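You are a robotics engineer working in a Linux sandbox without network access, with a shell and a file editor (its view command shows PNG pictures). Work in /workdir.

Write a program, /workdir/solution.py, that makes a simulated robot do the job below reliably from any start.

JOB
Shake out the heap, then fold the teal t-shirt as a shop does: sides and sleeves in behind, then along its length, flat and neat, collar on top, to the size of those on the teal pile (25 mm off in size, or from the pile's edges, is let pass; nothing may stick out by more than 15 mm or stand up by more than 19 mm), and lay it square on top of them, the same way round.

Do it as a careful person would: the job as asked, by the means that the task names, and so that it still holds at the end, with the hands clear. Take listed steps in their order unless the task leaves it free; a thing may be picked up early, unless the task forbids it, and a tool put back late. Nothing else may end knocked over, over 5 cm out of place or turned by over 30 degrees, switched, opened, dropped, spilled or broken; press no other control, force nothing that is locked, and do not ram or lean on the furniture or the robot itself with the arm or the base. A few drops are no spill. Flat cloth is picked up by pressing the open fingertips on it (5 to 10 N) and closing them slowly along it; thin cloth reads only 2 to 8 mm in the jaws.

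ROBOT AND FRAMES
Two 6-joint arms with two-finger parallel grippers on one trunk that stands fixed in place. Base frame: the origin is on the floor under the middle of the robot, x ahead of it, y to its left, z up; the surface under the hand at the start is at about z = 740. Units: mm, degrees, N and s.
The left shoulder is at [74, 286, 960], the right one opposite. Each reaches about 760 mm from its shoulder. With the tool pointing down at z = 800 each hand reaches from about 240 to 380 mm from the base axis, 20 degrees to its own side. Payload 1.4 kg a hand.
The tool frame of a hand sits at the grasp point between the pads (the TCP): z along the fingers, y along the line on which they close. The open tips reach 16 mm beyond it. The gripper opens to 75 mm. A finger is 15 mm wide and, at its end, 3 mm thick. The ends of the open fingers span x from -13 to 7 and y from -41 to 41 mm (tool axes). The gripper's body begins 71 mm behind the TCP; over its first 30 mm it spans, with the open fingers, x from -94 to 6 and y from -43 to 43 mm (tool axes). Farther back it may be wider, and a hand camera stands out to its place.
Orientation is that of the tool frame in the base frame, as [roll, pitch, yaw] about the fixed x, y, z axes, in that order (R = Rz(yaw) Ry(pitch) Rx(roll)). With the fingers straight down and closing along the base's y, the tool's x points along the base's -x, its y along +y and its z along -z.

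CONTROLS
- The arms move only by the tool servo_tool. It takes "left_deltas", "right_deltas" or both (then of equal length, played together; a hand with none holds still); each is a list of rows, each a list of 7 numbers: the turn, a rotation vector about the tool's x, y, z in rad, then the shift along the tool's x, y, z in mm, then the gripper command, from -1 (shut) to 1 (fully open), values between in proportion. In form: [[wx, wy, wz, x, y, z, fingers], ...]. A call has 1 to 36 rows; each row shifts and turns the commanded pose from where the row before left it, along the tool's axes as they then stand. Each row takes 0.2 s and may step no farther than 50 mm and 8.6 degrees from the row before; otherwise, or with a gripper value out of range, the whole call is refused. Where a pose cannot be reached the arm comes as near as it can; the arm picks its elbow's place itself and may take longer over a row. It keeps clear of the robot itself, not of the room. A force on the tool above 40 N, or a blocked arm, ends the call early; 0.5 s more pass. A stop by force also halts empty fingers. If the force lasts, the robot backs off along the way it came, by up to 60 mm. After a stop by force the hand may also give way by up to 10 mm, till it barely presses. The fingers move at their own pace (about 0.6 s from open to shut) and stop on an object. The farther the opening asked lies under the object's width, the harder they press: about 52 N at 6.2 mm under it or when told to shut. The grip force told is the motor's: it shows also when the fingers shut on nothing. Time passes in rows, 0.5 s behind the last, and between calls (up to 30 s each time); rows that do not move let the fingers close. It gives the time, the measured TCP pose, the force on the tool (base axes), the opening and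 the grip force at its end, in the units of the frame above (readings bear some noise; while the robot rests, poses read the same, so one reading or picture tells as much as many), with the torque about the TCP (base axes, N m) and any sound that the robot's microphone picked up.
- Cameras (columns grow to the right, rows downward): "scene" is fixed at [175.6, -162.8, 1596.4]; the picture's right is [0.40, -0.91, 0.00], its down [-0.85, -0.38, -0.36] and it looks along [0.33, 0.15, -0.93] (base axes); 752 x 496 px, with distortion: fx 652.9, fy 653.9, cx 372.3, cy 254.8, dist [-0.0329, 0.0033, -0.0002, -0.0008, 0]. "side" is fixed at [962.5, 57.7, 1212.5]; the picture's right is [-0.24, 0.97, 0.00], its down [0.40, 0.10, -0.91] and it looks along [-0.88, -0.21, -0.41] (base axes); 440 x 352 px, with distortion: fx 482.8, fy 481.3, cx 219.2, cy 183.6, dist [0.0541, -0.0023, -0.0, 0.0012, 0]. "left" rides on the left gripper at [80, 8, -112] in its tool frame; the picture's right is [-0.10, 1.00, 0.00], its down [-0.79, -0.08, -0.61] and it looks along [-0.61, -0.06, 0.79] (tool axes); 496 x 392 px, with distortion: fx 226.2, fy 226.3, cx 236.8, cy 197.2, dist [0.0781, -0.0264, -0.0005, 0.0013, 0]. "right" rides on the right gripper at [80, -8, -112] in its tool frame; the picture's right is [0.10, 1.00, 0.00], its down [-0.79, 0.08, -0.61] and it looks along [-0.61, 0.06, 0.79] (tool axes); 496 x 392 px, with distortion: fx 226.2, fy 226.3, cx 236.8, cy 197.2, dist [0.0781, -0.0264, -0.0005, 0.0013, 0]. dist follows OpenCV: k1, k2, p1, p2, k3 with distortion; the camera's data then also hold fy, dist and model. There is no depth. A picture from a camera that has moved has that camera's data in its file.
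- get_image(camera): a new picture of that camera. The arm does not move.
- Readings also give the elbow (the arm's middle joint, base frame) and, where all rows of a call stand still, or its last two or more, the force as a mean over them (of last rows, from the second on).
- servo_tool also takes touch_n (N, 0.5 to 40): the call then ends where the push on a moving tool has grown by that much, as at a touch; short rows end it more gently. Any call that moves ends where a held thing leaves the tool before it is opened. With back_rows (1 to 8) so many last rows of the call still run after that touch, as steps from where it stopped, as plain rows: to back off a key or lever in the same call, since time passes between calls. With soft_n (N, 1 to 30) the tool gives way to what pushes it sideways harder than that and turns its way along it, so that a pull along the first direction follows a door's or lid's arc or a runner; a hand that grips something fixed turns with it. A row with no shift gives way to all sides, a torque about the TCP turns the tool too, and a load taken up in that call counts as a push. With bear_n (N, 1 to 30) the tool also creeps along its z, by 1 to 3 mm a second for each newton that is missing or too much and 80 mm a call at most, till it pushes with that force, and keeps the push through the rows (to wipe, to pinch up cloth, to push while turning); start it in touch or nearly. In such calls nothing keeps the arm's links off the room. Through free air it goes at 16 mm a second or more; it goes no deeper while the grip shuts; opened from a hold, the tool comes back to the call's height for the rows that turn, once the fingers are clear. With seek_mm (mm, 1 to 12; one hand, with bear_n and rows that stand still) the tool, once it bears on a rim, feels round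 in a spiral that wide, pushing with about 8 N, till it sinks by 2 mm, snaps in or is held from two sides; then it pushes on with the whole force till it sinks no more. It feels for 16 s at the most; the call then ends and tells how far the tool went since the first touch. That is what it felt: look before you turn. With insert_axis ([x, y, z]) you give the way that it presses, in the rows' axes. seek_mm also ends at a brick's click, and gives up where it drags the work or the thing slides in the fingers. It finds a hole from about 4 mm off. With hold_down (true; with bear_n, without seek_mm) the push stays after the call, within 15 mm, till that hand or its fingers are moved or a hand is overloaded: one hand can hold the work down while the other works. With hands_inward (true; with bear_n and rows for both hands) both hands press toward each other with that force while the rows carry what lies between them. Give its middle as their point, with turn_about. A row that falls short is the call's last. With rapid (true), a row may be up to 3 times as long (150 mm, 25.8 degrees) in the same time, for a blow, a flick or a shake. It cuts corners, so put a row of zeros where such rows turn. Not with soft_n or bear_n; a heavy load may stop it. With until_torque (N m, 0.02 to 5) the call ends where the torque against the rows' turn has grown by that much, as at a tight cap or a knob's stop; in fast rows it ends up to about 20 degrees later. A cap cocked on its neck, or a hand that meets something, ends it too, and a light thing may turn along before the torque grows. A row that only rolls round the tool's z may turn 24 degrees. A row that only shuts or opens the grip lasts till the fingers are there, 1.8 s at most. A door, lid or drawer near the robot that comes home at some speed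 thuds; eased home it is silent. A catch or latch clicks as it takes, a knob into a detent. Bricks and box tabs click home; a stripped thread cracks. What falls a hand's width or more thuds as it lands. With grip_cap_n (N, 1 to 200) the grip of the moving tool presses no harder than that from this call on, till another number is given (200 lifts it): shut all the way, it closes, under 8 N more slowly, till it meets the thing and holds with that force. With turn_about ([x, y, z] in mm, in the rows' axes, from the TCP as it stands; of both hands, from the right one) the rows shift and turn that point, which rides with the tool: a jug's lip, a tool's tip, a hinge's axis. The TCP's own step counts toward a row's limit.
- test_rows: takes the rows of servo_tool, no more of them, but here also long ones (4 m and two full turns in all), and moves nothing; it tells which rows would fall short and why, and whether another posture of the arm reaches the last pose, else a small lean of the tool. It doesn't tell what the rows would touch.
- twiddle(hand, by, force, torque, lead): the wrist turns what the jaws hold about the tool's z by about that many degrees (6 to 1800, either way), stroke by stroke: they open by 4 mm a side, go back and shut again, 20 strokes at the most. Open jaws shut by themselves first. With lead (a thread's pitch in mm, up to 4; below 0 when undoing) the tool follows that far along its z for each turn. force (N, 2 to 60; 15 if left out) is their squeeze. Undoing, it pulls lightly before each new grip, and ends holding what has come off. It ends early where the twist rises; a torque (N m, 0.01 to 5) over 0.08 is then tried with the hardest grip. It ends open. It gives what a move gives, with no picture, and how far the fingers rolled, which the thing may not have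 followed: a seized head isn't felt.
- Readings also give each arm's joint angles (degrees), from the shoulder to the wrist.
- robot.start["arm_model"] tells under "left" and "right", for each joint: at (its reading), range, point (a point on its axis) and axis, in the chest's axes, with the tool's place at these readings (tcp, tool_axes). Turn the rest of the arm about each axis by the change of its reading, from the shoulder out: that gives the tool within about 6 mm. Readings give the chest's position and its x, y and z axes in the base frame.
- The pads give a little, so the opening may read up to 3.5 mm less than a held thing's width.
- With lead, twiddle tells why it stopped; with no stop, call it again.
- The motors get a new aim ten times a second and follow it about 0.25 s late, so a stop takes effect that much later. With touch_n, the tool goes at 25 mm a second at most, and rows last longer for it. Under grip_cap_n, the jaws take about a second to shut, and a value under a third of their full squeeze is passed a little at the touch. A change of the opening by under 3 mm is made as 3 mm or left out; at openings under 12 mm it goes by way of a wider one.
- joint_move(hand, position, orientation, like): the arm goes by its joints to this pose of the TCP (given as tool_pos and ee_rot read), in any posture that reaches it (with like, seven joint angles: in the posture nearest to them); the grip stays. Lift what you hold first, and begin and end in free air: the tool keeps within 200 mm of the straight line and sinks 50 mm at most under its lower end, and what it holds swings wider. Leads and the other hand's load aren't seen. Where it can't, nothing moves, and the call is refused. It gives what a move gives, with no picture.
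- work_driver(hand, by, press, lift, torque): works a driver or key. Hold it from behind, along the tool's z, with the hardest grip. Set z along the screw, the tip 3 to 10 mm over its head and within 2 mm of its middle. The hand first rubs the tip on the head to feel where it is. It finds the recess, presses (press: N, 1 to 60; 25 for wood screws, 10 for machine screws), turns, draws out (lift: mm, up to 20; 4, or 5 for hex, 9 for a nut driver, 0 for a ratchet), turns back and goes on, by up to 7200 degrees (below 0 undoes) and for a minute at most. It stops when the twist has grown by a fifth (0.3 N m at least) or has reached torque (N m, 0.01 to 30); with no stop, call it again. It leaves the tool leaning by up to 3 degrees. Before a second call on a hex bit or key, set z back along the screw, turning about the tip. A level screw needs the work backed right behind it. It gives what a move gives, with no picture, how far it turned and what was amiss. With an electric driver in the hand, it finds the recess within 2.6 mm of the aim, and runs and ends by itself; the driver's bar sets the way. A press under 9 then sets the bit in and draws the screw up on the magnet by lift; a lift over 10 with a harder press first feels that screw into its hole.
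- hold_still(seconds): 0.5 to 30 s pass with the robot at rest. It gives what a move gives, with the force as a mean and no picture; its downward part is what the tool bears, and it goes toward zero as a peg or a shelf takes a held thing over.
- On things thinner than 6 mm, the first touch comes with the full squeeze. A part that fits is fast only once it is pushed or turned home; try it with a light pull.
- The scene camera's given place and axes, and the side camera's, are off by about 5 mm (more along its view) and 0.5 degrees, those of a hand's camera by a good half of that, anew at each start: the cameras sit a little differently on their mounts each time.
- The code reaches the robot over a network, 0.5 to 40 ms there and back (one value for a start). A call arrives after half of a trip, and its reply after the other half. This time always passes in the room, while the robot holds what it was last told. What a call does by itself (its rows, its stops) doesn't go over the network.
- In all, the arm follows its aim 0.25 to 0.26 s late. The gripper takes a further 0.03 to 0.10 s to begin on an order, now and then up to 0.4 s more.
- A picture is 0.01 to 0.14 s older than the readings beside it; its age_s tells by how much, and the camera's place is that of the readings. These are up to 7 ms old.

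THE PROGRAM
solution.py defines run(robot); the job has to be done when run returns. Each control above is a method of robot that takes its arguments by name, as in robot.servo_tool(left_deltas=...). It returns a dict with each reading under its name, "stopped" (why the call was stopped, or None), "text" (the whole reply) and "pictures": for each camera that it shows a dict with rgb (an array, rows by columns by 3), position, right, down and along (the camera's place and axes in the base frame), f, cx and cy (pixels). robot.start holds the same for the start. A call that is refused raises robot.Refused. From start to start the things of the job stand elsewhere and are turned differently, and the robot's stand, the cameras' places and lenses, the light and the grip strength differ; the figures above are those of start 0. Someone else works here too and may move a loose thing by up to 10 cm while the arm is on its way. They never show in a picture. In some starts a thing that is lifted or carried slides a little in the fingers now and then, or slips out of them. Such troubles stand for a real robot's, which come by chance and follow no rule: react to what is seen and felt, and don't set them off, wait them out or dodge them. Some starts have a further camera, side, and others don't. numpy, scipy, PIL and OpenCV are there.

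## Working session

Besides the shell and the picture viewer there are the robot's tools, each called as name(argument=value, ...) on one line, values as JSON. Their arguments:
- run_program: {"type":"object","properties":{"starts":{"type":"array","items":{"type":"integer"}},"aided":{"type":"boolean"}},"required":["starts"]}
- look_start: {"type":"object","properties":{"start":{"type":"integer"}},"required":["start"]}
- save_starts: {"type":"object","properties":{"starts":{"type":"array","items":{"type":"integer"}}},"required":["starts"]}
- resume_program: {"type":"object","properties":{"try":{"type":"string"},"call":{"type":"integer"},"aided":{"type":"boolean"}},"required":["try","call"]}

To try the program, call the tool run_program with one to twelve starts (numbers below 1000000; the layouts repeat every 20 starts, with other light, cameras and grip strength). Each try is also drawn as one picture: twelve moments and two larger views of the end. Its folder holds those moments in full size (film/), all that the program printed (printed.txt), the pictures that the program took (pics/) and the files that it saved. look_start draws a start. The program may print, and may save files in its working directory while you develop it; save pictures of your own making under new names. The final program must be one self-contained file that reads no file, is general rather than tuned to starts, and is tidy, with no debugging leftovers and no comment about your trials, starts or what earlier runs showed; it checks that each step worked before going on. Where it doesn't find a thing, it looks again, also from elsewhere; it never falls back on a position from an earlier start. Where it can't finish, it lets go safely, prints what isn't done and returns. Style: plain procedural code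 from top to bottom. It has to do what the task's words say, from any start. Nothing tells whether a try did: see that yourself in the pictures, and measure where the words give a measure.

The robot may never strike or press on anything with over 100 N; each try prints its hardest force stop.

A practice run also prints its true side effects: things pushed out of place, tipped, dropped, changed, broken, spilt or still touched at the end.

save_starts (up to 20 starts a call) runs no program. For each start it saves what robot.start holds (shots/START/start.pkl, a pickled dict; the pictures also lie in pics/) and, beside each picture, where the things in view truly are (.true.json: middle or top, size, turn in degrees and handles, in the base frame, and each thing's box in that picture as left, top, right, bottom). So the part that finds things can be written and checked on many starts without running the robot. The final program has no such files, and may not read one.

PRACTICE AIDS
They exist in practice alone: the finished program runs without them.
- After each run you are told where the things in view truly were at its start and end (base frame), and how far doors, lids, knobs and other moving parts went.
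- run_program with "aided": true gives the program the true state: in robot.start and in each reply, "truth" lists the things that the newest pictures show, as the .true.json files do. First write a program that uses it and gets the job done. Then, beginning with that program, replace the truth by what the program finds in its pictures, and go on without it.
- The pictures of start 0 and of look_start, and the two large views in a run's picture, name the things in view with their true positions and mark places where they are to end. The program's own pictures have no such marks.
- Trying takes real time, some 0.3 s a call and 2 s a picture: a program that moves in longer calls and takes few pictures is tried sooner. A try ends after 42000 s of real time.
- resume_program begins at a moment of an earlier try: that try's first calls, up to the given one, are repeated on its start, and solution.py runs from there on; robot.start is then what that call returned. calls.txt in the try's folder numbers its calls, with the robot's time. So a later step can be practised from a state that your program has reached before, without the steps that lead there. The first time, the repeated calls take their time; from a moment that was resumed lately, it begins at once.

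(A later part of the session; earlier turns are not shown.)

```bash
cd /workdir; cat solution.py; ls; ls w w/parts; wc -l w/parts/*.py
```

```text
import sys; sys.path.insert(0,'/workdir/w')
import devrun; from devrun import mark, snap
from d_shirt import *
import d_shirt as d, traceback
def late(): assert time.time()-T0<52*60, 'dev limit'
def scan1(): devrun.scan((430,10))
def scan2(): snap(('scene','side')); devrun.judge(); attempt(check_pile)
ALL=[make_room, take_heap, take_shoulders, take_one_side, fold_second_side, late, swing_round, fold_length, push_away, stack, scan2, put_board_back]
import time; T0=time.time(); so=d.shake_out
def limited(m):
    assert time.time()-T0<42*60, 'dev limit'
    return so(m)
d.shake_out=limited
def steps(*fs):
    for f in fs: adrift.update(HANDS); f(); mark(f.__name__)
def rest(f): steps(*ALL[ALL.index(f):])
def run(r):
    try:
        if r.start['time_s']<0.5:
            devrun.begin(r); find_bearings(); world['home']=world['board']; world['bed']=choose_bed(); print(world['bed']); mark('cal')
            while not (attempt(*ALL[:8]) and insist(push_away) and insist(stack) and attempt(scan2) and insist(put_board_back)) and time.time()-T0<40*60: pass
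            return
        NO=devrun.devlog.startno(); st,n={203: ('/workdir/runs/085_start203/st/116.pkl', 116), 199: ('/workdir/runs/084_start199/st/132.pkl', 132)}[NO]; R=devrun.begin(r,st); R.n=n
        c0=d.carry
        def slow(paths,*a,**k):
            if len(paths['left'])==6:
                h0={h:stance(h)[0] for h in HANDS}
                for i,j in ((0,2),(2,3),(3,4),(4,5),(5,6)):
                    c0({h:p[i:j] for h,p in paths.items()},{h:h0[h]+(a[0][h]-h0[h])*j/6 for h in HANDS},*a[1:],rolled=(-15*j,-15*j)); snap(('side','scene'))
            else: c0(paths,*a,**k)
        d.carry=slow
        steps(fold_second_side); d.carry=c0
        snap(('side','scene'))
        devrun.scan((640,-170),'right',xs=(-90,0),ys=(-60,60))
        field, shirt = cloth_on_table(d.look(), TABLE_Z + 5)
        strip=centred(field, boxed(shirt, range(-20, 21)), (-100, -500)); print('strip',strip)
        a,b=placed([(-85,-485),(95,-420)],strip); h=bearing(b-a)
        hover({'right':a},{'right':h},0.5,3,height=40)
        carry({'right':[at_height(a,TABLE_Z+17)]},{'right':h},15,3); print(tip_of('right',True))
        for k in (.33,.66,1):
            carry({'right':[at_height(a+(b-a)*k,TABLE_Z+20)]},{'right':h},20,3); print(tip_of('right',True)); snap(('side','scene')); R.T()
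        carry({'right':[at_height(b,TABLE_Z+190)]},firmness=.3); retire(['right'])
        snap(('side','scene'))
        devrun.scan((640,-170),'right',xs=(-90,0),ys=(-60,60)); mark('raked')

    except Exception: traceback.print_exc(file=sys.stdout)
pics
runs
shots
solution.py
start0
w
w:
__pycache__
body.pkl
build.py
cal0.png
cal1.py
cal13.png
cal19.png
cal3.png
cal4.png
cal7.png
cal9.pkl
cal_20.pkl
cal_21.pkl
cal_22.pkl
cal_24.pkl
cal_25.pkl
cal_27.pkl
cal_29.pkl
cal_32.pkl
cal_33.pkl
cal_34.pkl
cal_38.pkl
cal_39.pkl
caps.py
chain.py
clash_in.pkl
dev.py
devlog.py
devrun.py
drv_full.py
drv_last.py
drv_probe.py
e1.py
ed.py
fake.py
fin.py
fs.py
ft.py
hc.py
head.txt
hm.py
jo10.pkl
jo9.pkl
kin.py
layouts.pkl
lg.py
lk.py
m_scene0.png
m_scene1.png
m_side.png
mk.py
mont.py
ms.sh
o.png
o1
o2
o2.png
o3.png
parts
parts_A
parts_B
parts_C
parts_D
parts_E
parts_F
parts_G
parts_H
parts_I
parts_J
parts_K
parts_L
parts_M
parts_N
parts_O
parts_P
parts_Q
parts_T
pinches.py
pk.py
probe.py
rad.npy
raw.py
rec_start40.pkl
rec_start46.pkl
sc.py
seg.sh
sight.pkl
sl.sh
sn.py
sp.py
sum.sh
surv.py
surv2.py
t.png
t1.py
t2.py
t3.py
t4.py
t5.py
t6.py
t7.py
t8.py
t9.py
t_bed.py
t_body.py
t_cal.py
t_ez.py
t_ez2.py
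t_fake.py
t_jo.py
t_jo2.py
t_jo3.py
t_jo4.py
t_jo5.py
t_jo6.py
t_jo7.py
t_jo8.py
t_lay.py
t_m.py
t_ov.py
t_pk.py
t_pr.py
t_push.py
t_r2.py
t_sl.py
tc.py
tc.sh
tr.py
u.py
v.png
v.py
v1.png
v1.py
v2.png
v2.py
v3.py
v4.py
v5.py
v6.py
vl.py

w/parts:
__pycache__
a_motion.py
b_see.py
c_hands.py
d_shirt.py
  191 w/parts/a_motion.py
  309 w/parts/b_see.py
  258 w/parts/c_hands.py
  657 w/parts/d_shirt.py
 1415 total
```

```bash
cd /workdir; cat w/parts/d_shirt.py
```

```text
from c_hands import *
# ---------------------------------------------------------------- finding the shirt

# The shirt's own frame starts in the middle of its hem; x runs across it, and the collar lies towards -y.
HALF_OUTLINE = -np.array([(231, 0), (238, 395), (283, 377), (357, 482), (323, 532), (213, 607),
                          (93, 657), (78, 673), (50, 658), (20, 652)], float)
OUTLINE = np.vstack([HALF_OUTLINE, HALF_OUTLINE[::-1] * (-1, 1), HALF_OUTLINE[:1]])
CUFF = HALF_OUTLINE[3]   # the near sleeve's outermost tip
FOLD = 139.0   # from the middle to a side fold
SHOULDER, NECK, COLLAR = -637.0, -652.0, -673.0   # where the shirt ends: at a side fold, in the middle, and at most
BOTH_LAYERS = (2.7, 2.45, 2.45)   # the jaws read more than this when they hold front and back together


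def largest_patch(field):
    labels, count = ndimage.label(ndimage.binary_opening(field > 0.5, iterations=2))
    sizes = np.bincount(labels.ravel())[1:]
    if not count or sizes.max() * CELL ** 2 < 1500:
        raise Trouble("the shirt is not in sight")
    return ndimage.binary_fill_holes(ndimage.binary_dilation(labels == 1 + sizes.argmax(), iterations=3, mask=field > 0.5))


def cloth_on_table(pictures, z=TABLE_Z + 3):
    """A map that is 1 on the shirt, 0 on the bare table and nan where neither is seen; and the shirt's cells."""
    field = chart(pictures, "cloth", z, past_pile=True)
    field = np.where(ndimage.binary_opening(np.isnan(field), iterations=3), np.nan, np.nan_to_num(field))   # thin shadows
    shirt = largest_patch(field)
    return np.where(shirt, np.fmax(field, ndimage.binary_erosion(shirt, iterations=2)), field), shirt


def heap_on_table():
    """The cells that the shirt covers in every view, so that its height adds nothing to its outline."""
    pictures = look()
    views = [in_picture(picture, "cloth", MAP_XY, TABLE_Z + 6) for picture in pictures]
    views.append(np.where(np.abs(MAP_XY[..., 1] + 40) < 240,
                          in_picture(take_picture("scene"), "cloth", MAP_XY, TABLE_Z + 6), np.nan))
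    return largest_patch(np.where(inside(MAP_XY, world["board"], BOARD_SIZE, -10), 0, np.fmin.reduce(views)))


def outermost_tip(shirt, origin):
    """The shirt's tip that is farthest from origin: where to pinch it, and the way that it points."""
    points = MAP_XY[shirt]
    tip = points[np.linalg.norm(points - origin, axis=1).argmax()]
    direction = bearing(tip - points[np.linalg.norm(points - tip, axis=1) < 60].mean(0))
    tip = points[np.linalg.norm(points - tip, axis=1) < 25].mean(0)
    return tip, direction


def piece(wanted, outline=OUTLINE):
    points, normals = beads(outline, 8)
    keep = wanted(*points.T)
    return points[keep], normals[keep]


# Pieces of the outline on the side that is nearer to the robot.
HEM_PIECE = piece(lambda x, y: (x < 20) & (y > -220))
SHOULDER_PIECE = piece(lambda x, y: (x < 85) & (y < -590))
NECK_PIECE = piece(lambda x, y: (x > -120) & (y < -610))
# The chest with one sleeve, by how it is turned when the shirt is laid out from the other sleeve and the hem.
CHEST_PIECES = {-46: piece(lambda x, y: (x < 90) & (y < -300)), -134: piece(lambda x, y: (x > -90) & (y < -300))}
# The collar's end of the shirt once its sides are folded in.
CHEST_END = tuple(map(np.vstack, zip(piece(lambda x, y: (np.abs(x) < FOLD) & (y < -600)),
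                                     beads(np.array([(-FOLD, -450), (-FOLD, SHOULDER)]), 8),
                                     beads(np.array([(FOLD, SHOULDER), (FOLD, -450)]), 8))))
LEEWAY = 25.0   # how far the folded shirt may be off the pile's size and edges
PAST_HEM = 33.0   # how far beyond the hem the shoulders are laid
ABOVE_CREASE = 99.0   # how far the print's orange bars then are from the crease
# Side by side the hands lean inward; to reach far, they also tip ahead: heading inward, lean and roll.
UPRIGHT, TIPPED = (90, 27, 0), (42, 43, -57)


def fit(field, outline, pose, tolerance=5):
    """Settles a piece of the outline on the map; gives its pose and the share of it that fits."""
    pose, off = settle(field, *outline, pose)
    borne = inside(placed(outline[0], pose), world["table"], TABLE_SIZE, 10)
    return pose, np.mean(borne & (np.abs(off) < tolerance)) / max(borne.mean(), 0.7)


def search(field, outline, turns, tolerance=5):
    poses = best_poses(slopes_of(field, tolerance + 1), *outline, turns)
    return max((fit(field, outline, pose, tolerance) for pose in poses[:5]), key=lambda found: found[1])


def traced(shirt, pose, wanted):
    """A piece of the outline that the shirt has now, in the frame of pose."""
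    rim = max(cv2.findContours(shirt.astype(np.uint8), cv2.RETR_EXTERNAL, cv2.CHAIN_APPROX_NONE)[0], key=len)
    rim = ndimage.gaussian_filter1d(MAP_ORIGIN + CELL * rim[:, 0, ::-1], 2, axis=0, mode="wrap")
    return piece(wanted, local(rim[::3], pose))


def follow(field, outline, pose):
    """Finds a traced outline again, near the pose where it should be now."""
    seen, share = search(field, outline, pose[2] + np.arange(-15, 16, 3), 8)
    print("follow", pose, seen, share)
    return seen if share > 0.35 and np.linalg.norm(seen - pose) < 120 else pose


def edge_at(field, pose, start, end, reach=45):
    """How far the cloth's edge lies outside of a line in the frame of pose; outside is on the line's right."""
    points, normals = beads(np.array([start, end], float), 8)
    off = edge_offsets(lambda p: on_map(field, p), placed(points, pose), turned(normals, pose[2]), reach, 0.3)
    if np.isfinite(off).mean() < 0.3:
        raise Trouble("an edge of the shirt is not where it should be")
    return np.nanmedian(off)


def shows_print(pictures, pose):
    chest = placed(np.mgrid[-70:71:5, -530:-420:5].reshape(2, -1).T, pose)
    share = np.mean(on_map(chart(pictures, "teal", TABLE_Z + 3), chest) < 0.4)
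    print("print", share)
    return share > 0.025


# ---------------------------------------------------------------- room on the table

def on_table(points, margin):
    return inside(points, world["table"], TABLE_SIZE, margin).all()


def choose_bed():
    """Where the shirt is to lie once its sides are folded: collar to the right, on the table and in reach."""
    return np.array([445.0, max(y for y in range(100, 291, 5) if y == 100 or on_table((790, y), 0)), 0.0])


def make_room():
    """Slides the board to the right till it is clear of the bed, but well on the table and still in reach."""
    def effort(x):
        return max(reach("right", (x, y - BOARD_SIZE[1] / 2)), 570) + 0.3 * abs(x - world["home"][0])

    collar = world["bed"][1] + COLLAR
    y = collar - 55 - BOARD_SIZE[1] / 2
    x = min((x for x in range(250, 700, 5) if on_table((x, y), 105)), key=effort)
    move_board(np.array([x, y, 0.0]),
               lambda pose: placed(rectangle(*BOARD_SIZE), pose)[:, 1].max() < collar - 28 and pose[0] < x + 35)


# ---------------------------------------------------------------- from a heap to a flat shirt

def across(direction, hand, spot):
    """The heading at which the jaws shut along a direction."""
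    outward = bearing(spot - shoulder(hand)[:2]) / 2
    return outward + wrap(2 * (direction + 90 - outward)) / 2


def pinch_tip(hand, shirt, origin):
    spot, direction = outermost_tip(shirt, origin)
    pinch({hand: spot}, {hand: across(direction, hand, spot)}, least=(1.8, 1.4, 1.0), deeper=-10 * unit(direction))


def raised(hand, height):
    return at_height(tip_of(hand), max(tip_of(hand)[2], TABLE_Z + height))


def hold_up(middle, length, height, rolled=(0, 0)):
    """Raises the cloth between the hands, level and taut; gives its length."""
    carry({hand: [raised(hand, 90), (450, middle + SIDE[hand] * length / 2, TABLE_Z + height)] for hand in HANDS},
          dict.fromkeys(HANDS, 0), 60, 0.3, rolled=rolled)
    return pull_taut()


def take_heap():
    """Takes the shirt by its outermost tip, with the right hand if that reaches it."""
    shirt = heap_on_table()
    middle = MAP_XY[shirt].mean(0)
    shirt &= np.minimum(reach("left", MAP_XY), reach("right", MAP_XY)) < 680
    shirt &= inside(MAP_XY, world["table"], TABLE_SIZE, 15) & (MAP_XY[..., 0] > 250)
    spot, _ = outermost_tip(shirt, middle)
    pinch_tip("right" if reach("right", spot) < max(650, reach("left", spot)) else "left", shirt, middle)


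def hand_over():
    """The left hand trails the shirt to the right, where the right hand takes the same tip."""
    retire(["right"])
    carry({"left": [raised("left", 160), (420, 170, 1400), (420, 140, 1100), (420, -150, TABLE_Z + 50),
                    (420, -200, TABLE_Z + 15)]}, {"left": -45}, 60, 0.1)
    let_go(["left"])
    retire(["left"])
    pinch_tip("right", heap_on_table(), (420, 370))


def shake_out(middle):
    """Shakes the shirt from the right hand, and takes the trailing corner with the left; gives their distance."""
    for z in (1390, 1180):
        retire(["left"])
        carry({"right": [raised("right", 160), (400, -60, 1300), (380, -100, 1530)]}, {"right": 35}, 60, 0.1)
        shake(["right"], (-20, 105, -15))
        carry({"right": [(390, -180, z + 100), (410, -330, z), (430, -450, z - 170)]}, {"right": -10}, 45, 0.1)
        trail = np.where(MAP_XY[..., 1] > -280, chart(peek("left", (405, -40)), "cloth", TABLE_Z + 3), 0)
        if (trail > 0.5).sum() * CELL ** 2 > 3000:
            pinch_tip("left", largest_patch(trail), (430, -640))
            return hold_up(middle, min(gap(), 630), 550)
    raise Trouble("the shirt does not hang down from the hand")


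def lay_away(middle, length, start, far, height, lead=0.0):
    """Sweeps the shirt between the hands away over the table, so fast that what hangs down trails and lands flat.

    The hands stay level for the share of the way that lead gives, which keeps the lower edge from tucking under."""
    def first_in_reach(choices, z):
        x = next((x for x in choices if all(awkwardness(hand, np.array([x, lanes[hand], TABLE_Z + z]), 0, 0.3, roll=rolls[hand]) < 8
                                            for hand in HANDS)), choices[-1])
        print("lay", x, z, length)
        return x, TABLE_Z + z

    lanes = {hand: middle + SIDE[hand] * (length + 16) / 2 for hand in HANDS}
    ends = np.array([first_in_reach(range(290, 450, 10), start), first_in_reach(range(far, 700, -5), height)])
    for shares, pace in (((0,), 40), ((0, 0, 0.17, 0.34, 0.51, 0.66, 0.78, 0.87, 0.93, 0.97, 1), 140)):
        way = ends[0] + np.c_[shares, np.interp(shares, (lead, 1), (0, 1))] * (ends[1] - ends[0])
        carry({hand: [(x, lanes[hand], z) for x, z in way] for hand in HANDS}, dict.fromkeys(HANDS, 0), pace, 0.3)


def take_shoulders():
    """Regrips till the hands hold a sleeve and the opposite corner, lays the chest out, and takes it by the shoulders."""
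    middle = max(y for y in range(-200, 31, 5) if on_table((740, y + 375), 0))
    for attempt in range(10):
        if "right" not in holding:
            hand_over()
        length = shake_out(middle)
        print("diagonal", length)
        if length < 722:   # not yet a sleeve and the opposite corner
            let_go(["left" if length > 600 and attempt % 2 == 0 else "right"])
            continue
        shake(HANDS, (-130, 0, 0))
        lay_away(middle, length, 490, 725, 75)
        let_go(["right"])
        field, _ = cloth_on_table(peek("right", (410, middle - 130)))
        pose, share, turn = max(((*search(field, outline, range(turn - 15, turn + 16, 3), 14), turn)
                                 for turn, outline in CHEST_PIECES.items()), key=lambda found: found[1])
        print("sleeve", pose, share)
        if share > 0.45 and abs(pose[2] - turn) < 12:
            let_go(["left"])
            retire(HANDS)
            neck, _ = fit(field, NECK_PIECE, pose)
            print("neck", neck, _, placed((FOLD, SHOULDER), neck) - placed((FOLD, SHOULDER), pose))
            seam = placed(np.linspace((-206, -595), (-115, -632), 10), pose)
            pinch({"left": seam[reach("left", seam).clip(635).argmin()], "right": placed((170, -609), neck)},
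                  {"left": max(turn, -108), "right": turn + 154}, 0.35, 2, 22)
            return
    raise Trouble("the shirt would not open")


def take_one_side():
    """Shakes the shirt by its shoulders, so that front and back hang true, and takes the hem below the right hand."""
    middle = world["bed"][1] - 230
    width = hold_up(middle, 365, 690, (-70, -55))
    print("shoulders", width)
    shake(HANDS, (-110, 0, 0))
    devrun.snap()
    lay_away(middle, width, 645, 800, 250, 0.3)
    carry({"left": [(755, middle + 60, TABLE_Z + 110)], "right": [(775, min(middle - 300, -330), TABLE_Z + 160)]}, pace=50, firmness=0.3)
    let_go(["left"])
    retire(["left"])
    devrun.snap()
    _, shirt = cloth_on_table(peek("left", (405, middle - 90)))
    corner = outermost(shirt, np.zeros(3), (-1, -1), (200, middle - 330), (560, middle))
    y = min(corner[1] + 98, middle - width / 2 + 95)
    edge = outermost(shirt, np.zeros(3), (-1, 0), (200, y - 8), (560, y + 8))
    print("corner", corner, edge, middle - width / 2)
    pinch({"left": edge + (22, 0)}, {"left": -12}, 0.35, 2, least=BOTH_LAYERS, deeper=(16, 0))
    spread_out((-65, 108))   # the right hand rolls the long way round, as the shirt has turned over since it took hold


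# ---------------------------------------------------------------- folding

def spread_out(rolled):
    """Lifts the shirt by the two ends of a side's fold line, so that this side drops, and lays it out with that on top."""
    middle = world["bed"][1] + SHOULDER / 2
    length = hold_up(middle, 565, 580, rolled)
    print("side", length)
    shake(HANDS, (-110, 0, 0))
    devrun.snap()
    lay_away(middle, length, 540, 795, 45)
    devrun.snap()
    let_go(HANDS)
    retire(HANDS)


def outermost(shirt, pose, way, low, high):
    """The shirt's last point in one direction, within a box; all in the frame of pose."""
    points = local(MAP_XY[shirt], pose)
    points = points[((points > low) & (points < high)).all(1)]
    if not len(points):
        raise Trouble("the shirt does not lie spread out")
    return points[points @ way > (points @ way).max() - 4].mean(0)


def find_flat_shirt():
    """Maps the spread shirt; gives its pose as the hem and as the near shoulder show it, and whether it lies face up."""
    pictures = look()
    field, shirt = cloth_on_table(pictures)
    (hem, hem_share), (top, top_share) = (search(field, outline, range(-21, 22, 3)) for outline in (HEM_PIECE, SHOULDER_PIECE))
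    print("inspect", hem, hem_share, top, top_share)
    if min(hem_share, top_share) < 0.55 or np.linalg.norm(placed((0, NECK), top) - placed((0, NECK), hem)) > 90:
        raise Trouble("the shirt does not lie flat")
    return field, shirt, hem, top, shows_print(pictures, top)


def hem_corner(shirt, hem):
    return outermost(shirt, hem, (-1, 1), (-300, -150), (0, 50))


def fold_first_side():
    """Sees to it that the shirt lies on its face, with the far side folded in; gives what is seen of it."""
< truncated lines 303-351 >
...lest rectangle round the cloth, in the middle of its end towards +y."""
    turn = min(turns, key=lambda turn: np.ptp(turned(MAP_XY[shirt], -turn), axis=0).prod())
    x, y = turned(MAP_XY[shirt], -turn).T
    return np.array([*turned(((x.min() + x.max()) / 2, y.max()), turn), turn])


def near_edge(y):
    """Where the table begins, at this distance to the side."""
    return next(x for x in range(100, 600) if on_table((x, y), 0))


def swing_round():
    """Swings the collar end towards the robot, as far as the table goes, so that both hands reach the shoulders."""
    field, shirt = cloth_on_table(look(), TABLE_Z + 5)
    poses = [centred(field, boxed(shirt, range(-20, 21)), (-100, -500))]
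    print("widths", [np.ptp(side_edges(field, poses[0], y)) for y in (-60, -300, -550)])
    while len(poses) < 20:
        pose = pivoted(poses[-1], (0, -160), poses[-1][2] - 4)
        corner = placed((-FOLD, SHOULDER), pose)
        if corner[0] < 238 or not on_table(corner, 0):
            break
        poses.append(pose)
    leftward = max(0, -150 - placed((-FOLD, SHOULDER), poses[-1])[1])   # the left hand cannot reach under the right arm
    print("swing", poses[-1], leftward)
    slide("right", (-105, -500), poses + np.linspace(0, (0, leftward, 0), len(poses)), 30, -0.2)


def centred(field, pose, stations):
    """A pose set midway between the side folds, as they lie at two places along the shirt."""
    low, high = (placed((np.mean(side_edges(field, pose, y)), y), pose) for y in stations)
    return moved(np.array([*high, wrap(bearing(low - high) - 90)]), (0, -stations[1]))


def find_strip(field):
    """The shirt's pose as its chest and as its lower half show it, once its sides are folded in."""
    pose, share = search(field, CHEST_END, range(-78, -17, 3), 8)
    print("end", pose, share)
    if share < 0.5:
        raise Trouble("the sides are not folded in neatly")
    chest = centred(field, pose, (-450, -590))
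    return chest, centred(field, centred(field, chest, (-330, -480)), (-150, -330))


def find_print(pictures, hem, z=TABLE_Z):
    """How far the print's orange bars are from the crease, and their slant; None unless both are in view."""
    devrun.keep(pictures)
    grid = np.moveaxis(np.mgrid[-100:101:2, -330:-50], 0, -1)
    orange = on_map(chart(pictures, "wood", z + 25), placed(grid, hem)) > 0.5
    labels, _ = ndimage.label(ndimage.binary_closing(orange, np.ones((3, 13))))
    bars = labels == 1 + np.bincount(labels.ravel(), minlength=2)[1:].argmax()
    x, y = grid[np.arange(len(grid)), bars.argmax(1)][bars.any(1)].T
    if 48 < len(x) < 72:
        slant, y = np.polyfit(x[5:-10] - x.mean(), y[5:-10], 1)
        with suppress(Trouble):
            return 80 + edge_at(chart(pictures, "teal", z + 12), hem, (-110, y - 80), (110, y - 80), 60), slant


def fold_length():
    """Rolls the chest over onto the hem's half, so low that the sleeves cannot drop out.

    The arms are too short for one stroke: half way they press down and draw the whole shirt round and nearer."""
    def tip(hand, pose, y, z):
        return at_height(placed((lanes[hand], y + leads[hand]), pose), TABLE_Z + z)

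    def headings(style, pose):
        return {hand: pose[2] + 90 - style[0] * SIDE[hand] for hand in HANDS}

    def go(style, *steps):
        carry({hand: [tip(hand, *step) for step in steps] for hand in HANDS}, headings(style, steps[-1][0]), 28,
              lean=style[1], rolled=style[2:] * 2)
        devrun.snap(("side", "scene"))

    def middle():
        return np.mean([tip_of(hand, read=True)[:2] for hand in HANDS], axis=0)

    def farthest(last, z, most):
        for y in np.arange(last, SHOULDER + 200, -5):
            if all(awkwardness(hand, tip(hand, hem, y, z), headings(TIPPED, hem)[hand], 1, *TIPPED[1:]) < most for hand in HANDS):
                break
        return y

    def draw(poses, y):
        go(TIPPED, (hem, y, -10))
        held = local(middle(), hem)
        go(UPRIGHT, *[(pose, y, -9) for pose in poses])
        ease_off(HANDS)
        picture = take_picture("scene")
        devrun.keep([picture])
        seen = follow(in_picture(picture, "cloth", MAP_XY, TABLE_Z + 10), outline, moved(np.r_[middle(), -90], -held))
        return np.r_[seen[:2], bearing(seen[:2] - middle()) - bearing(-held)]

    field, shirt = cloth_on_table(look(), TABLE_Z + 9)
    chest, hem = find_strip(field)
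    outline = traced(shirt, hem, lambda x, y: y > -200)
    lane = np.ptp(side_edges(field, chest, -590)) / 2 - 25
    lanes, leads = {hand: -SIDE[hand] * lane for hand in HANDS}, dict.fromkeys(HANDS, 0)
    ends = {hand: SHOULDER - edge_at(field, chest, (x - 8, SHOULDER), (x + 8, SHOULDER)) for hand, x in lanes.items()}
    print("lane", lane, ends, chest, hem, np.ptp(side_edges(field, hem, -50)))
    pinch({hand: tip(hand, chest, ends[hand] + 9, 0)[:2] for hand in HANDS}, headings(UPRIGHT, chest), 0.2, 3, UPRIGHT[1])
    lanes = {hand: local(tip_of(hand, read=True)[:2], chest)[0] for hand in HANDS}
    y = farthest(-320, -10, 5)
    go(UPRIGHT, (chest, SHOULDER + 35, 30), (chest, SHOULDER + 75, 52))
    go(TIPPED, (chest, SHOULDER + 140, 52), (hem, y, 54))
    pivot = (-40, -100)
    spare = placed(pivot, hem)[0] - pivot[1] + (SHOULDER + y) / 2 - max(near_edge(0) - 55, 155)
    drawn = moved(hem, (0, spare / unit(hem[2])[1]))
    hem = draw([pivoted(drawn, pivot, turn) for turn in np.linspace(hem[2], -92, 7)], y)
    print("stroke", lanes, y, drawn, hem)
    y = -40
    go(TIPPED, (hem, local(middle(), hem)[1] + 10, 48), (hem, -170, 62), (hem, -110, 75), (hem, y, 105))
    for gain in (1.5, 2):   # the crease moves half as far as the hands
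        distance, slant = find_print([take_picture("scene")], hem) or (ABOVE_CREASE + (y + 30 - PAST_HEM) / 2, 0)
        print("overlap", y, distance, np.degrees(slant))
        leads = {hand: leads[hand] + SIDE[hand] * np.clip(0.4 * slant * lane, -12, 12) for hand in HANDS}
        y = farthest(y + 30 + max(0, gain * (ABOVE_CREASE - distance)), 27, 10) - 30
        go(TIPPED, (hem, y, 120))
    print("overlap", y, leads)
    lanes = {hand: x + 4 * SIDE[hand] for hand, x in lanes.items()}
    go(TIPPED, (hem, y + 20, 70), (hem, y + 30, 27))
    print("overlap", find_print([take_picture("scene")], hem))
    let_go(HANDS)
    retire(HANDS)


def find_packet(pictures):
    """The folded shirt's pose, in the middle of its crease and with x towards the collar; its width there; its outline."""
    field, shirt = cloth_on_table(pictures, TABLE_Z + 12)
    pose = centred(field, boxed(shirt, range(50, 131)), (-60, -280))
    pose = moved(pose, (0, edge_at(field, pose, (100, 0), (-100, 0))))
    packet = pose - (0, 0, 90)
    sides = np.array([side_edges(field, pose, y, 12) for y in range(-30, -300, -20)])
    distance, _ = find_print(pictures, moved(packet, (250, 0)) - (0, 0, 90)) or (0, 0)
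    print("packet", packet, distance, _, sides.T.round().astype(int).tolist())
    if (np.ptp(sides, axis=0).max() > 28 or np.ptp(sides) > PILE_SIZE[1] + LEEWAY + 3
            or np.median(np.ptp(sides, axis=1)) < PILE_SIZE[1] - LEEWAY or abs(distance + 4 - ABOVE_CREASE) > LEEWAY):
        raise Trouble("the shirt is not folded neatly to the size of the pile")
    return packet, np.ptp(sides[0]), traced(shirt, packet, lambda x, y: x > 30)


def scoop(packet, width):
    """Slips a finger of each hand under the folded shirt, from the sides and near the crease, and grips it there.

    Gives where each hand holds it, in its own frame, and at what height that hand felt the table."""
    spots = {hand: placed((35, SIDE[hand] * (width / 2 + 12)), packet) for hand in HANDS}
    hover(spots, {hand: packet[2] - 60 * SIDE[hand] for hand in HANDS}, 0.2, 0.5, 63, 90, 40)
    shift(dict.fromkeys(HANDS, (0, 0, -37)), rows=3)
    grips = {hand: np.array([35, SIDE[hand] * width / 2, TABLE_Z - 16 + (measured(hand) - aim[hand][0])[2]]) for hand in HANDS}
    steer(grips, packet, [(0, 12, 17), (2, -16, 17)], pace=10)
    for hand in HANDS:   # a finger that has jammed on the table is raised a little
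        grips[hand][2] += 5 * (np.linalg.norm(measured(hand) - aim[hand][0]) > 20)
    steer(grips, packet, [(2, -16, 17), (5, -44, 17)], pace=10)
    shift(dict.fromkeys(HANDS, (0, 0, 0)), grip=-1)
    holding.update(HANDS)
    for hand in HANDS:
        grips[hand][:2] = local(tip_of(hand, read=True)[:2], packet) + (-6, 14 * SIDE[hand])
    print("grips", grips)
    return grips


def steer(grips, pose, steps, pace=25, heading=60, lean=63):
    """Moves the hands to their grips on a folded shirt at this pose, and by steps ahead, outward and up from there."""
    paths = {hand: [grip + np.multiply(step, (1, SIDE[hand], 1)) for step in steps] for hand, grip in grips.items()}
    carry({hand: [at_height(placed(point[:2], pose), point[2]) for point in path] for hand, path in paths.items()},
          {hand: pose[2] - heading * SIDE[hand] for hand in grips}, pace, 0.5, lean=lean)
    devrun.snap(("side", "scene"))


def release(grips, pose, height, heading=60, lean=63):
    """Draws the lower fingers out from under the folded shirt, each while the other hand keeps it in place."""
    def draw_out(hand):
        holding.discard(hand)
        shift({hand: (0, 0, 0)}, grip=-0.2)
        steer({hand: grips[hand]}, pose, [(-8, 55, height + 8), (-8, 70, height + 60)], 25, heading, lean)

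    draw_out("right")
    shift({"right": (0, 0, 0)}, grip=-1)
    steer({"right": grips["right"]}, pose, [(5, -15, height + 55), (5, -15, height - 2)], 30, heading, min(lean, 45))
    draw_out("left")
    steer({"right": grips["right"]}, pose, [(5, -15, height + 60)], 30, heading, min(lean, 45))
    steer(grips, np.array([380, pose[1], 0]), [(0, 90, 280)], 60, heading, 30)
    retire(HANDS)


def push_away():
    """Slides the folded shirt to the back of the table, so that the board fits in before it."""
    packet, width, _ = find_packet(look())
    if abs(packet[1]) > 55 or abs(packet[2]) > 7:
        centre = placed((120, 0), packet)
        lever = np.clip(125 ** 2 * np.radians(packet[2]) * centre[1] / (centre[1] ** 2 + 100), -100, 60)
        slide("left" if centre[1] > 0 else "right", (160 + lever, 0), np.linspace(packet, (packet[0], 0, 0), 3), 0, 1)
        packet, width, _ = find_packet(look())
    goal = moved(packet, (min(636, near_edge(0) + TABLE_SIZE[0] - 345) - packet[0], 0))
    if goal[0] - packet[0] > 35:
        grips = scoop(packet, width)
        steer(grips, packet, [(0, 0, 6)], 12)
        steer(grips, goal, [(0, 0, 6)])
        release(grips, goal, 0)


def fetch_board(packet):
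    """Pushes the board round the folded shirt's corner till it lies before the crease."""
    def in_line(pose):
        return pose[1] > packet[1] - 450 and placed(rectangle(*BOARD_SIZE), pose)[2, 0] < packet[0] - 5

    goal = moved(packet * (1, 1, 0), (-BOARD_SIZE[0] / 2 - 22, -3))
    move_board(moved(goal, (-25, -300)), in_line)
    move_board(goal)


def stack():
    """Brings the board before the folded shirt and draws the shirt up onto the pile, crease first."""
    pictures = look()
    find_board(pictures)
    packet, width, outline = find_packet(pictures)
    fetch_board(packet)
    pictures = look()
    find_board(pictures)
    packet = follow(cloth_on_table(pictures, TABLE_Z + 12)[0], outline, packet)
    end = moved(world["board"], PILE_OFFSET - (PILE_SIZE[0] / 2 + 9, 0)) + (0, 0, 1)   # the hands lag by 9 mm
    grips = scoop(packet, width)
    steer(grips, packet, [(0, 0, 40), (-10, 2, 85)], 20)
    steer(grips, end, [(330, 2, 85), (170, 2, 112)])   # held high, it does not drag the pile's top shirt along
    steer(grips, end, [(45, 2, 112)], 25, 70, 30)
    steer(grips, end, [(12, 2, 90), (0, 2, 62)], 20, 70, 30)
    release(grips, end, 52, 70, 30)


def check_pile():
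    """Checks that all cloth lies within the pile's edges, with the print on top and the right way round."""
    pictures = look()
    find_board(pictures)
    pile = moved(world["board"], PILE_OFFSET)
    cloth = local(MAP_XY[largest_patch(chart(pictures, "cloth", PILE_Z))], pile)
    beyond = np.r_[cloth.max(0), -cloth.min(0)] - np.tile(PILE_SIZE, 2) / 2
    distance, _ = find_print(pictures, moved(pile, (64, 0)) - (0, 0, 90), PILE_Z) or (0, 0)
    print("pile", beyond, distance, _)
    if np.abs(beyond).max() > LEEWAY + 5 or abs(distance - ABOVE_CREASE) > LEEWAY + 5:
        raise Trouble("the shirt does not lie square on the pile")


def put_board_back():
    move_board(world["home"])


# ---------------------------------------------------------------- the job

def clear_hands():
    """Takes empty hands out of the way, then lowers what is held onto the table and lets go of it."""
    def withdraw(hands):
        for step in (let_go, retire):
            for hand in hands:
                with suppress(Trouble, robot.Refused):
                    step([hand])

    withdraw([hand for hand in HANDS if hand not in holding])
    with suppress(Trouble, robot.Refused):
        if any(tip_of(hand)[2] > TABLE_Z + 140 for hand in holding):
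            carry({hand: [(470, -50 + 160 * SIDE[hand] * (len(holding) - 1), TABLE_Z + 110)] for hand in holding},
                  dict.fromkeys(holding, 0), 60, 0.1, rolled=(0, 0))
    withdraw(sorted(holding))


def attempt(*steps):
    """Takes the steps in turn; tells whether all of them worked."""
    for step in steps:
        try:
            adrift.update(HANDS)   # many small steps add up to a few mm
            step()
            devrun.mark(step.__name__)
        except (Trouble, robot.Refused) as trouble:
            print(f"{step.__name__}: {trouble}")
            clear_hands()
            return False
    return True


def insist(step, times=2):
    return any(attempt(step) for _ in range(times))


def wake(machine):
    """Takes the robot over and brings its hands to where they rest."""
    global robot
    robot = machine
    readings.update(robot.start)
    for hand in HANDS:
        aim[hand] = [measured(hand), None, -1.0]
        adopt_measured(hand)
    with suppress(Trouble, robot.Refused):
        go_to_rest(HANDS, {hand: joints_for(hand, at_height(aim[hand][0], max(aim[hand][0][2], 1000)), aim[hand][1])
                           for hand in HANDS})


def run(robot):
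    wake(robot)
    if not insist(find_bearings, 3):
        print("Not done: the shirt is untouched, as the table and the pile were not found.")
        return
    world["home"], world["bed"] = world["board"], choose_bed()
    stacked = any(attempt(make_room, take_heap, take_shoulders, take_one_side, fold_second_side, swing_round, fold_length)
                  and insist(push_away) and insist(stack) for _ in range(6))
    if not stacked:
        print("Not done: the shirt is not folded and not on the pile.")
    elif not attempt(check_pile):
        print("Not done: the shirt is folded, but it does not lie square on the pile.")
    if not insist(put_board_back):
        print("Not done: the pile is not back in its place.")
```

resume_program(try="085_start203", call=116, aided=true)

```text
start 203: the program ran to its end; ended at 220 s after 59 calls; force stops 0; side effects: shirt board was pushed out of place; shop shirt is still touched; picture: runs/086_start203/film.png
truly, at the start (base frame, mm): teal t-shirt middle [503.0, -74.0, 784.0], its own corners (two of the hem, then the upper outer ends) [[500.0, 20.0, 744.0], [521.0, -86.0, 742.0], [382.0, 13.0, 752.0], [566.0, -8.0, 741.0]], the middle of its top edge [465.0, -182.0, 745.0], 12% lying open; folded teal t-shirt middle [392.0, -472.0, 777.0], turned -86.0 degrees; folded teal t-shirt middle [398.0, -477.0, 758.0], turned -89.0 degrees; shirt board middle [400.0, -475.0, 744.0], turned -88.0 degrees; smoked cupboard door middle [-67.0, 484.0, 1228.0], turned to 0.0 degrees (shut 0.0, open 110.0)
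truly, at the end (base frame, mm): teal t-shirt middle [682.0, -67.0, 747.0], its own corners (two of the hem, then the upper outer ends) [[641.0, 297.0, 756.0], [749.0, 270.0, 747.0], [637.0, -261.0, 745.0], [717.0, -225.0, 762.0]], the middle of its top edge [663.0, -368.0, 742.0], 54% lying open
truly, parts that move: smoked cupboard door turns from 0 (shut) to 110 (open) degrees: 0 at the start, 0 to 0 on the way, 0 at the end
```

```bash
cd /workdir; sed -n 298,356p w/parts/d_shirt.py
```

```text
    return outermost(shirt, hem, (-1, 1), (-300, -150), (0, 50))


def fold_first_side():
    """Sees to it that the shirt lies on its face, with the far side folded in; gives what is seen of it."""
    field, shirt, hem, top, face_up = find_flat_shirt()
    if face_up:
        edge = outermost(shirt, hem, (0, 1), (-FOLD - 40, -100), (-FOLD - 25, 50))[1]
        pinch({"left": placed((-FOLD + 4, edge - 22), hem), "right": placed((-FOLD - 10, SHOULDER + 20), top)},
              {hand: top[2] - 90 * SIDE[hand] for hand in HANDS}, 0.35, 2, 25, BOTH_LAYERS)
        spread_out((-65, -65))
        field, shirt, hem, top, face_up = find_flat_shirt()
    if face_up:
        raise Trouble("the shirt does not lie on its face")
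    return field, shirt, hem, top


def fold_second_side():
    """Turns the near side and its sleeve over like a page, about a line parallel to the first fold."""
    field, shirt, hem, top = fold_first_side()
    body = np.array([*hem[:2], bearing(hem[:2] - placed((0, NECK), top)) - 90])
    far = [(FOLD + 10 + edge_at(field, body, (FOLD + 10, y - 60), (FOLD + 10, y + 60)), y) for y in (-100, -500)]
    cuff = placed(outermost(shirt, body, (-1, 0), (-450, -560), (0, -400)), body)
    print("fold", far, "slack", placed(CUFF, body) - cuff, body)
    if np.linalg.norm(placed(CUFF, body) - cuff) > 48:
        raise Trouble("the first side is not folded in neatly")
    far = placed(far, body)
    strip = moved(np.array([*far[0], bearing(far[0] - far[1]) - 90]), (-FOLD - 22, 100))   # folds and pinches take up 22 mm
    pinch({"left": placed(hem_corner(shirt, hem) + (-2, -14), hem), "right": cuff + (10, -20)},
          {"left": hem[2] - 90, "right": top[2] + 102}, 0.1)
    drawn = strip - (0, 0, np.degrees(max(0, placed((0, -500), strip)[0] - 660) / 500))
    print("strip", strip, drawn)
    arcs = {}
    for hand in HANDS:
        radius, y = local(tip_of(hand, read=True)[:2], strip) + (FOLD, 2 * SIDE[hand])
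        arcs[hand] = [at_height(placed((radius * unit(angle)[0] - FOLD, y), drawn),
                                TABLE_Z + 8 + angle / 15 - 0.88 * radius * unit(angle)[1]) for angle in range(0, 181, 30)]
    carry({hand: arc[:1] for hand, arc in arcs.items()}, pace=20)
    carry({hand: arc[1:] for hand, arc in arcs.items()}, {"left": strip[2], "right": strip[2] - 15}, 35, 3, rolled=(-90, -90))
    holding.clear()
    shift(dict.fromkeys(HANDS, (0, 0, 0)), grip=0.1)
    carry({"left": [tip_of("left") + (45, 0, z) for z in (0, 180)], "right": [tip_of("right") + (25, 0, z) for z in (12, 180)]},
          pace=25, firmness=0.3)
    retire(HANDS)


def side_edges(field, pose, y, span=30):
    """Where the two side folds are, around y in the frame of pose."""
    return (-FOLD - edge_at(field, pose, (-FOLD, y + span), (-FOLD, y - span)),
            FOLD + edge_at(field, pose, (FOLD, y - span), (FOLD, y + span)))


def boxed(shirt, turns):
    """The pose of the smallest rectangle round the cloth, in the middle of its end towards +y."""
    turn = min(turns, key=lambda turn: np.ptp(turned(MAP_XY[shirt], -turn), axis=0).prod())
    x, y = turned(MAP_XY[shirt], -turn).T
    return np.array([*turned(((x.min() + x.max()) / 2, y.max()), turn), turn])
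```

```bash
cd /workdir; cat runs/086_start203/printed.txt | cut -c1-220 | tail -90; ls runs/086_start203 runs/086_start203/* | head -120
```

```text
runs/086_start203/calls.txt
runs/086_start203/film.png
runs/086_start203/log.txt
runs/086_start203/look_125.pkl
runs/086_start203/look_159.pkl
runs/086_start203/look_166.pkl
runs/086_start203/printed.txt
runs/086_start203/snap_132_side.png
runs/086_start203/snap_133_scene.png
runs/086_start203/snap_135_side.png
runs/086_start203/snap_136_scene.png
runs/086_start203/snap_138_side.png
runs/086_start203/snap_139_scene.png
runs/086_start203/snap_141_side.png
runs/086_start203/snap_142_scene.png
runs/086_start203/snap_144_side.png
runs/086_start203/snap_145_scene.png
runs/086_start203/snap_149_side.png
runs/086_start203/snap_150_scene.png
runs/086_start203/snap_171_side.png
runs/086_start203/snap_172_scene.png
runs/086_start203/snap_174_side.png
runs/086_start203/snap_175_scene.png
runs/086_start203/solution.py

runs/086_start203:
calls.txt
film
film.png
log.txt
look_125.pkl
look_159.pkl
look_166.pkl
pics
printed.txt
snap_132_side.png
snap_133_scene.png
snap_135_side.png
snap_136_scene.png
snap_138_side.png
snap_139_scene.png
snap_141_side.png
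snap_142_scene.png
snap_144_side.png
snap_145_scene.png
snap_149_side.png
snap_150_scene.png
snap_171_side.png
snap_172_scene.png
snap_174_side.png
snap_175_scene.png
solution.py
st

runs/086_start203/film:
00_0s.png
01_18s.png
02_44s.png
03_67s.png
04_88s.png
05_105s.png
06_128s.png
07_151s.png
08_180s.png
09_191s.png
10_211s.png
11_220s.png

runs/086_start203/pics:
143_left.json
143_left.png
144_right.json
144_right.png
146_left.json
146_left.png
147_right.json
147_right.png
158_side.json
158_side.png
159_scene.json
159_scene.png
161_side.json
161_side.png
162_scene.json
162_scene.png
164_side.json
164_side.png
165_scene.json
165_scene.png
167_side.json
167_side.png
168_scene.json
168_scene.png
170_side.json
170_side.png
171_scene.json
171_scene.png
175_side.json
175_side.png
176_scene.json
176_scene.png
178_right.json
178_right.png
180_right.json
180_right.png
182_right.json
182_right.png
184_right.json
184_right.png
187_left.json
187_left.png
188_right.json
188_right.png
191_left.json
191_left.png
192_right.json
192_right.png
198_side.json
198_side.png
199_scene.json
```

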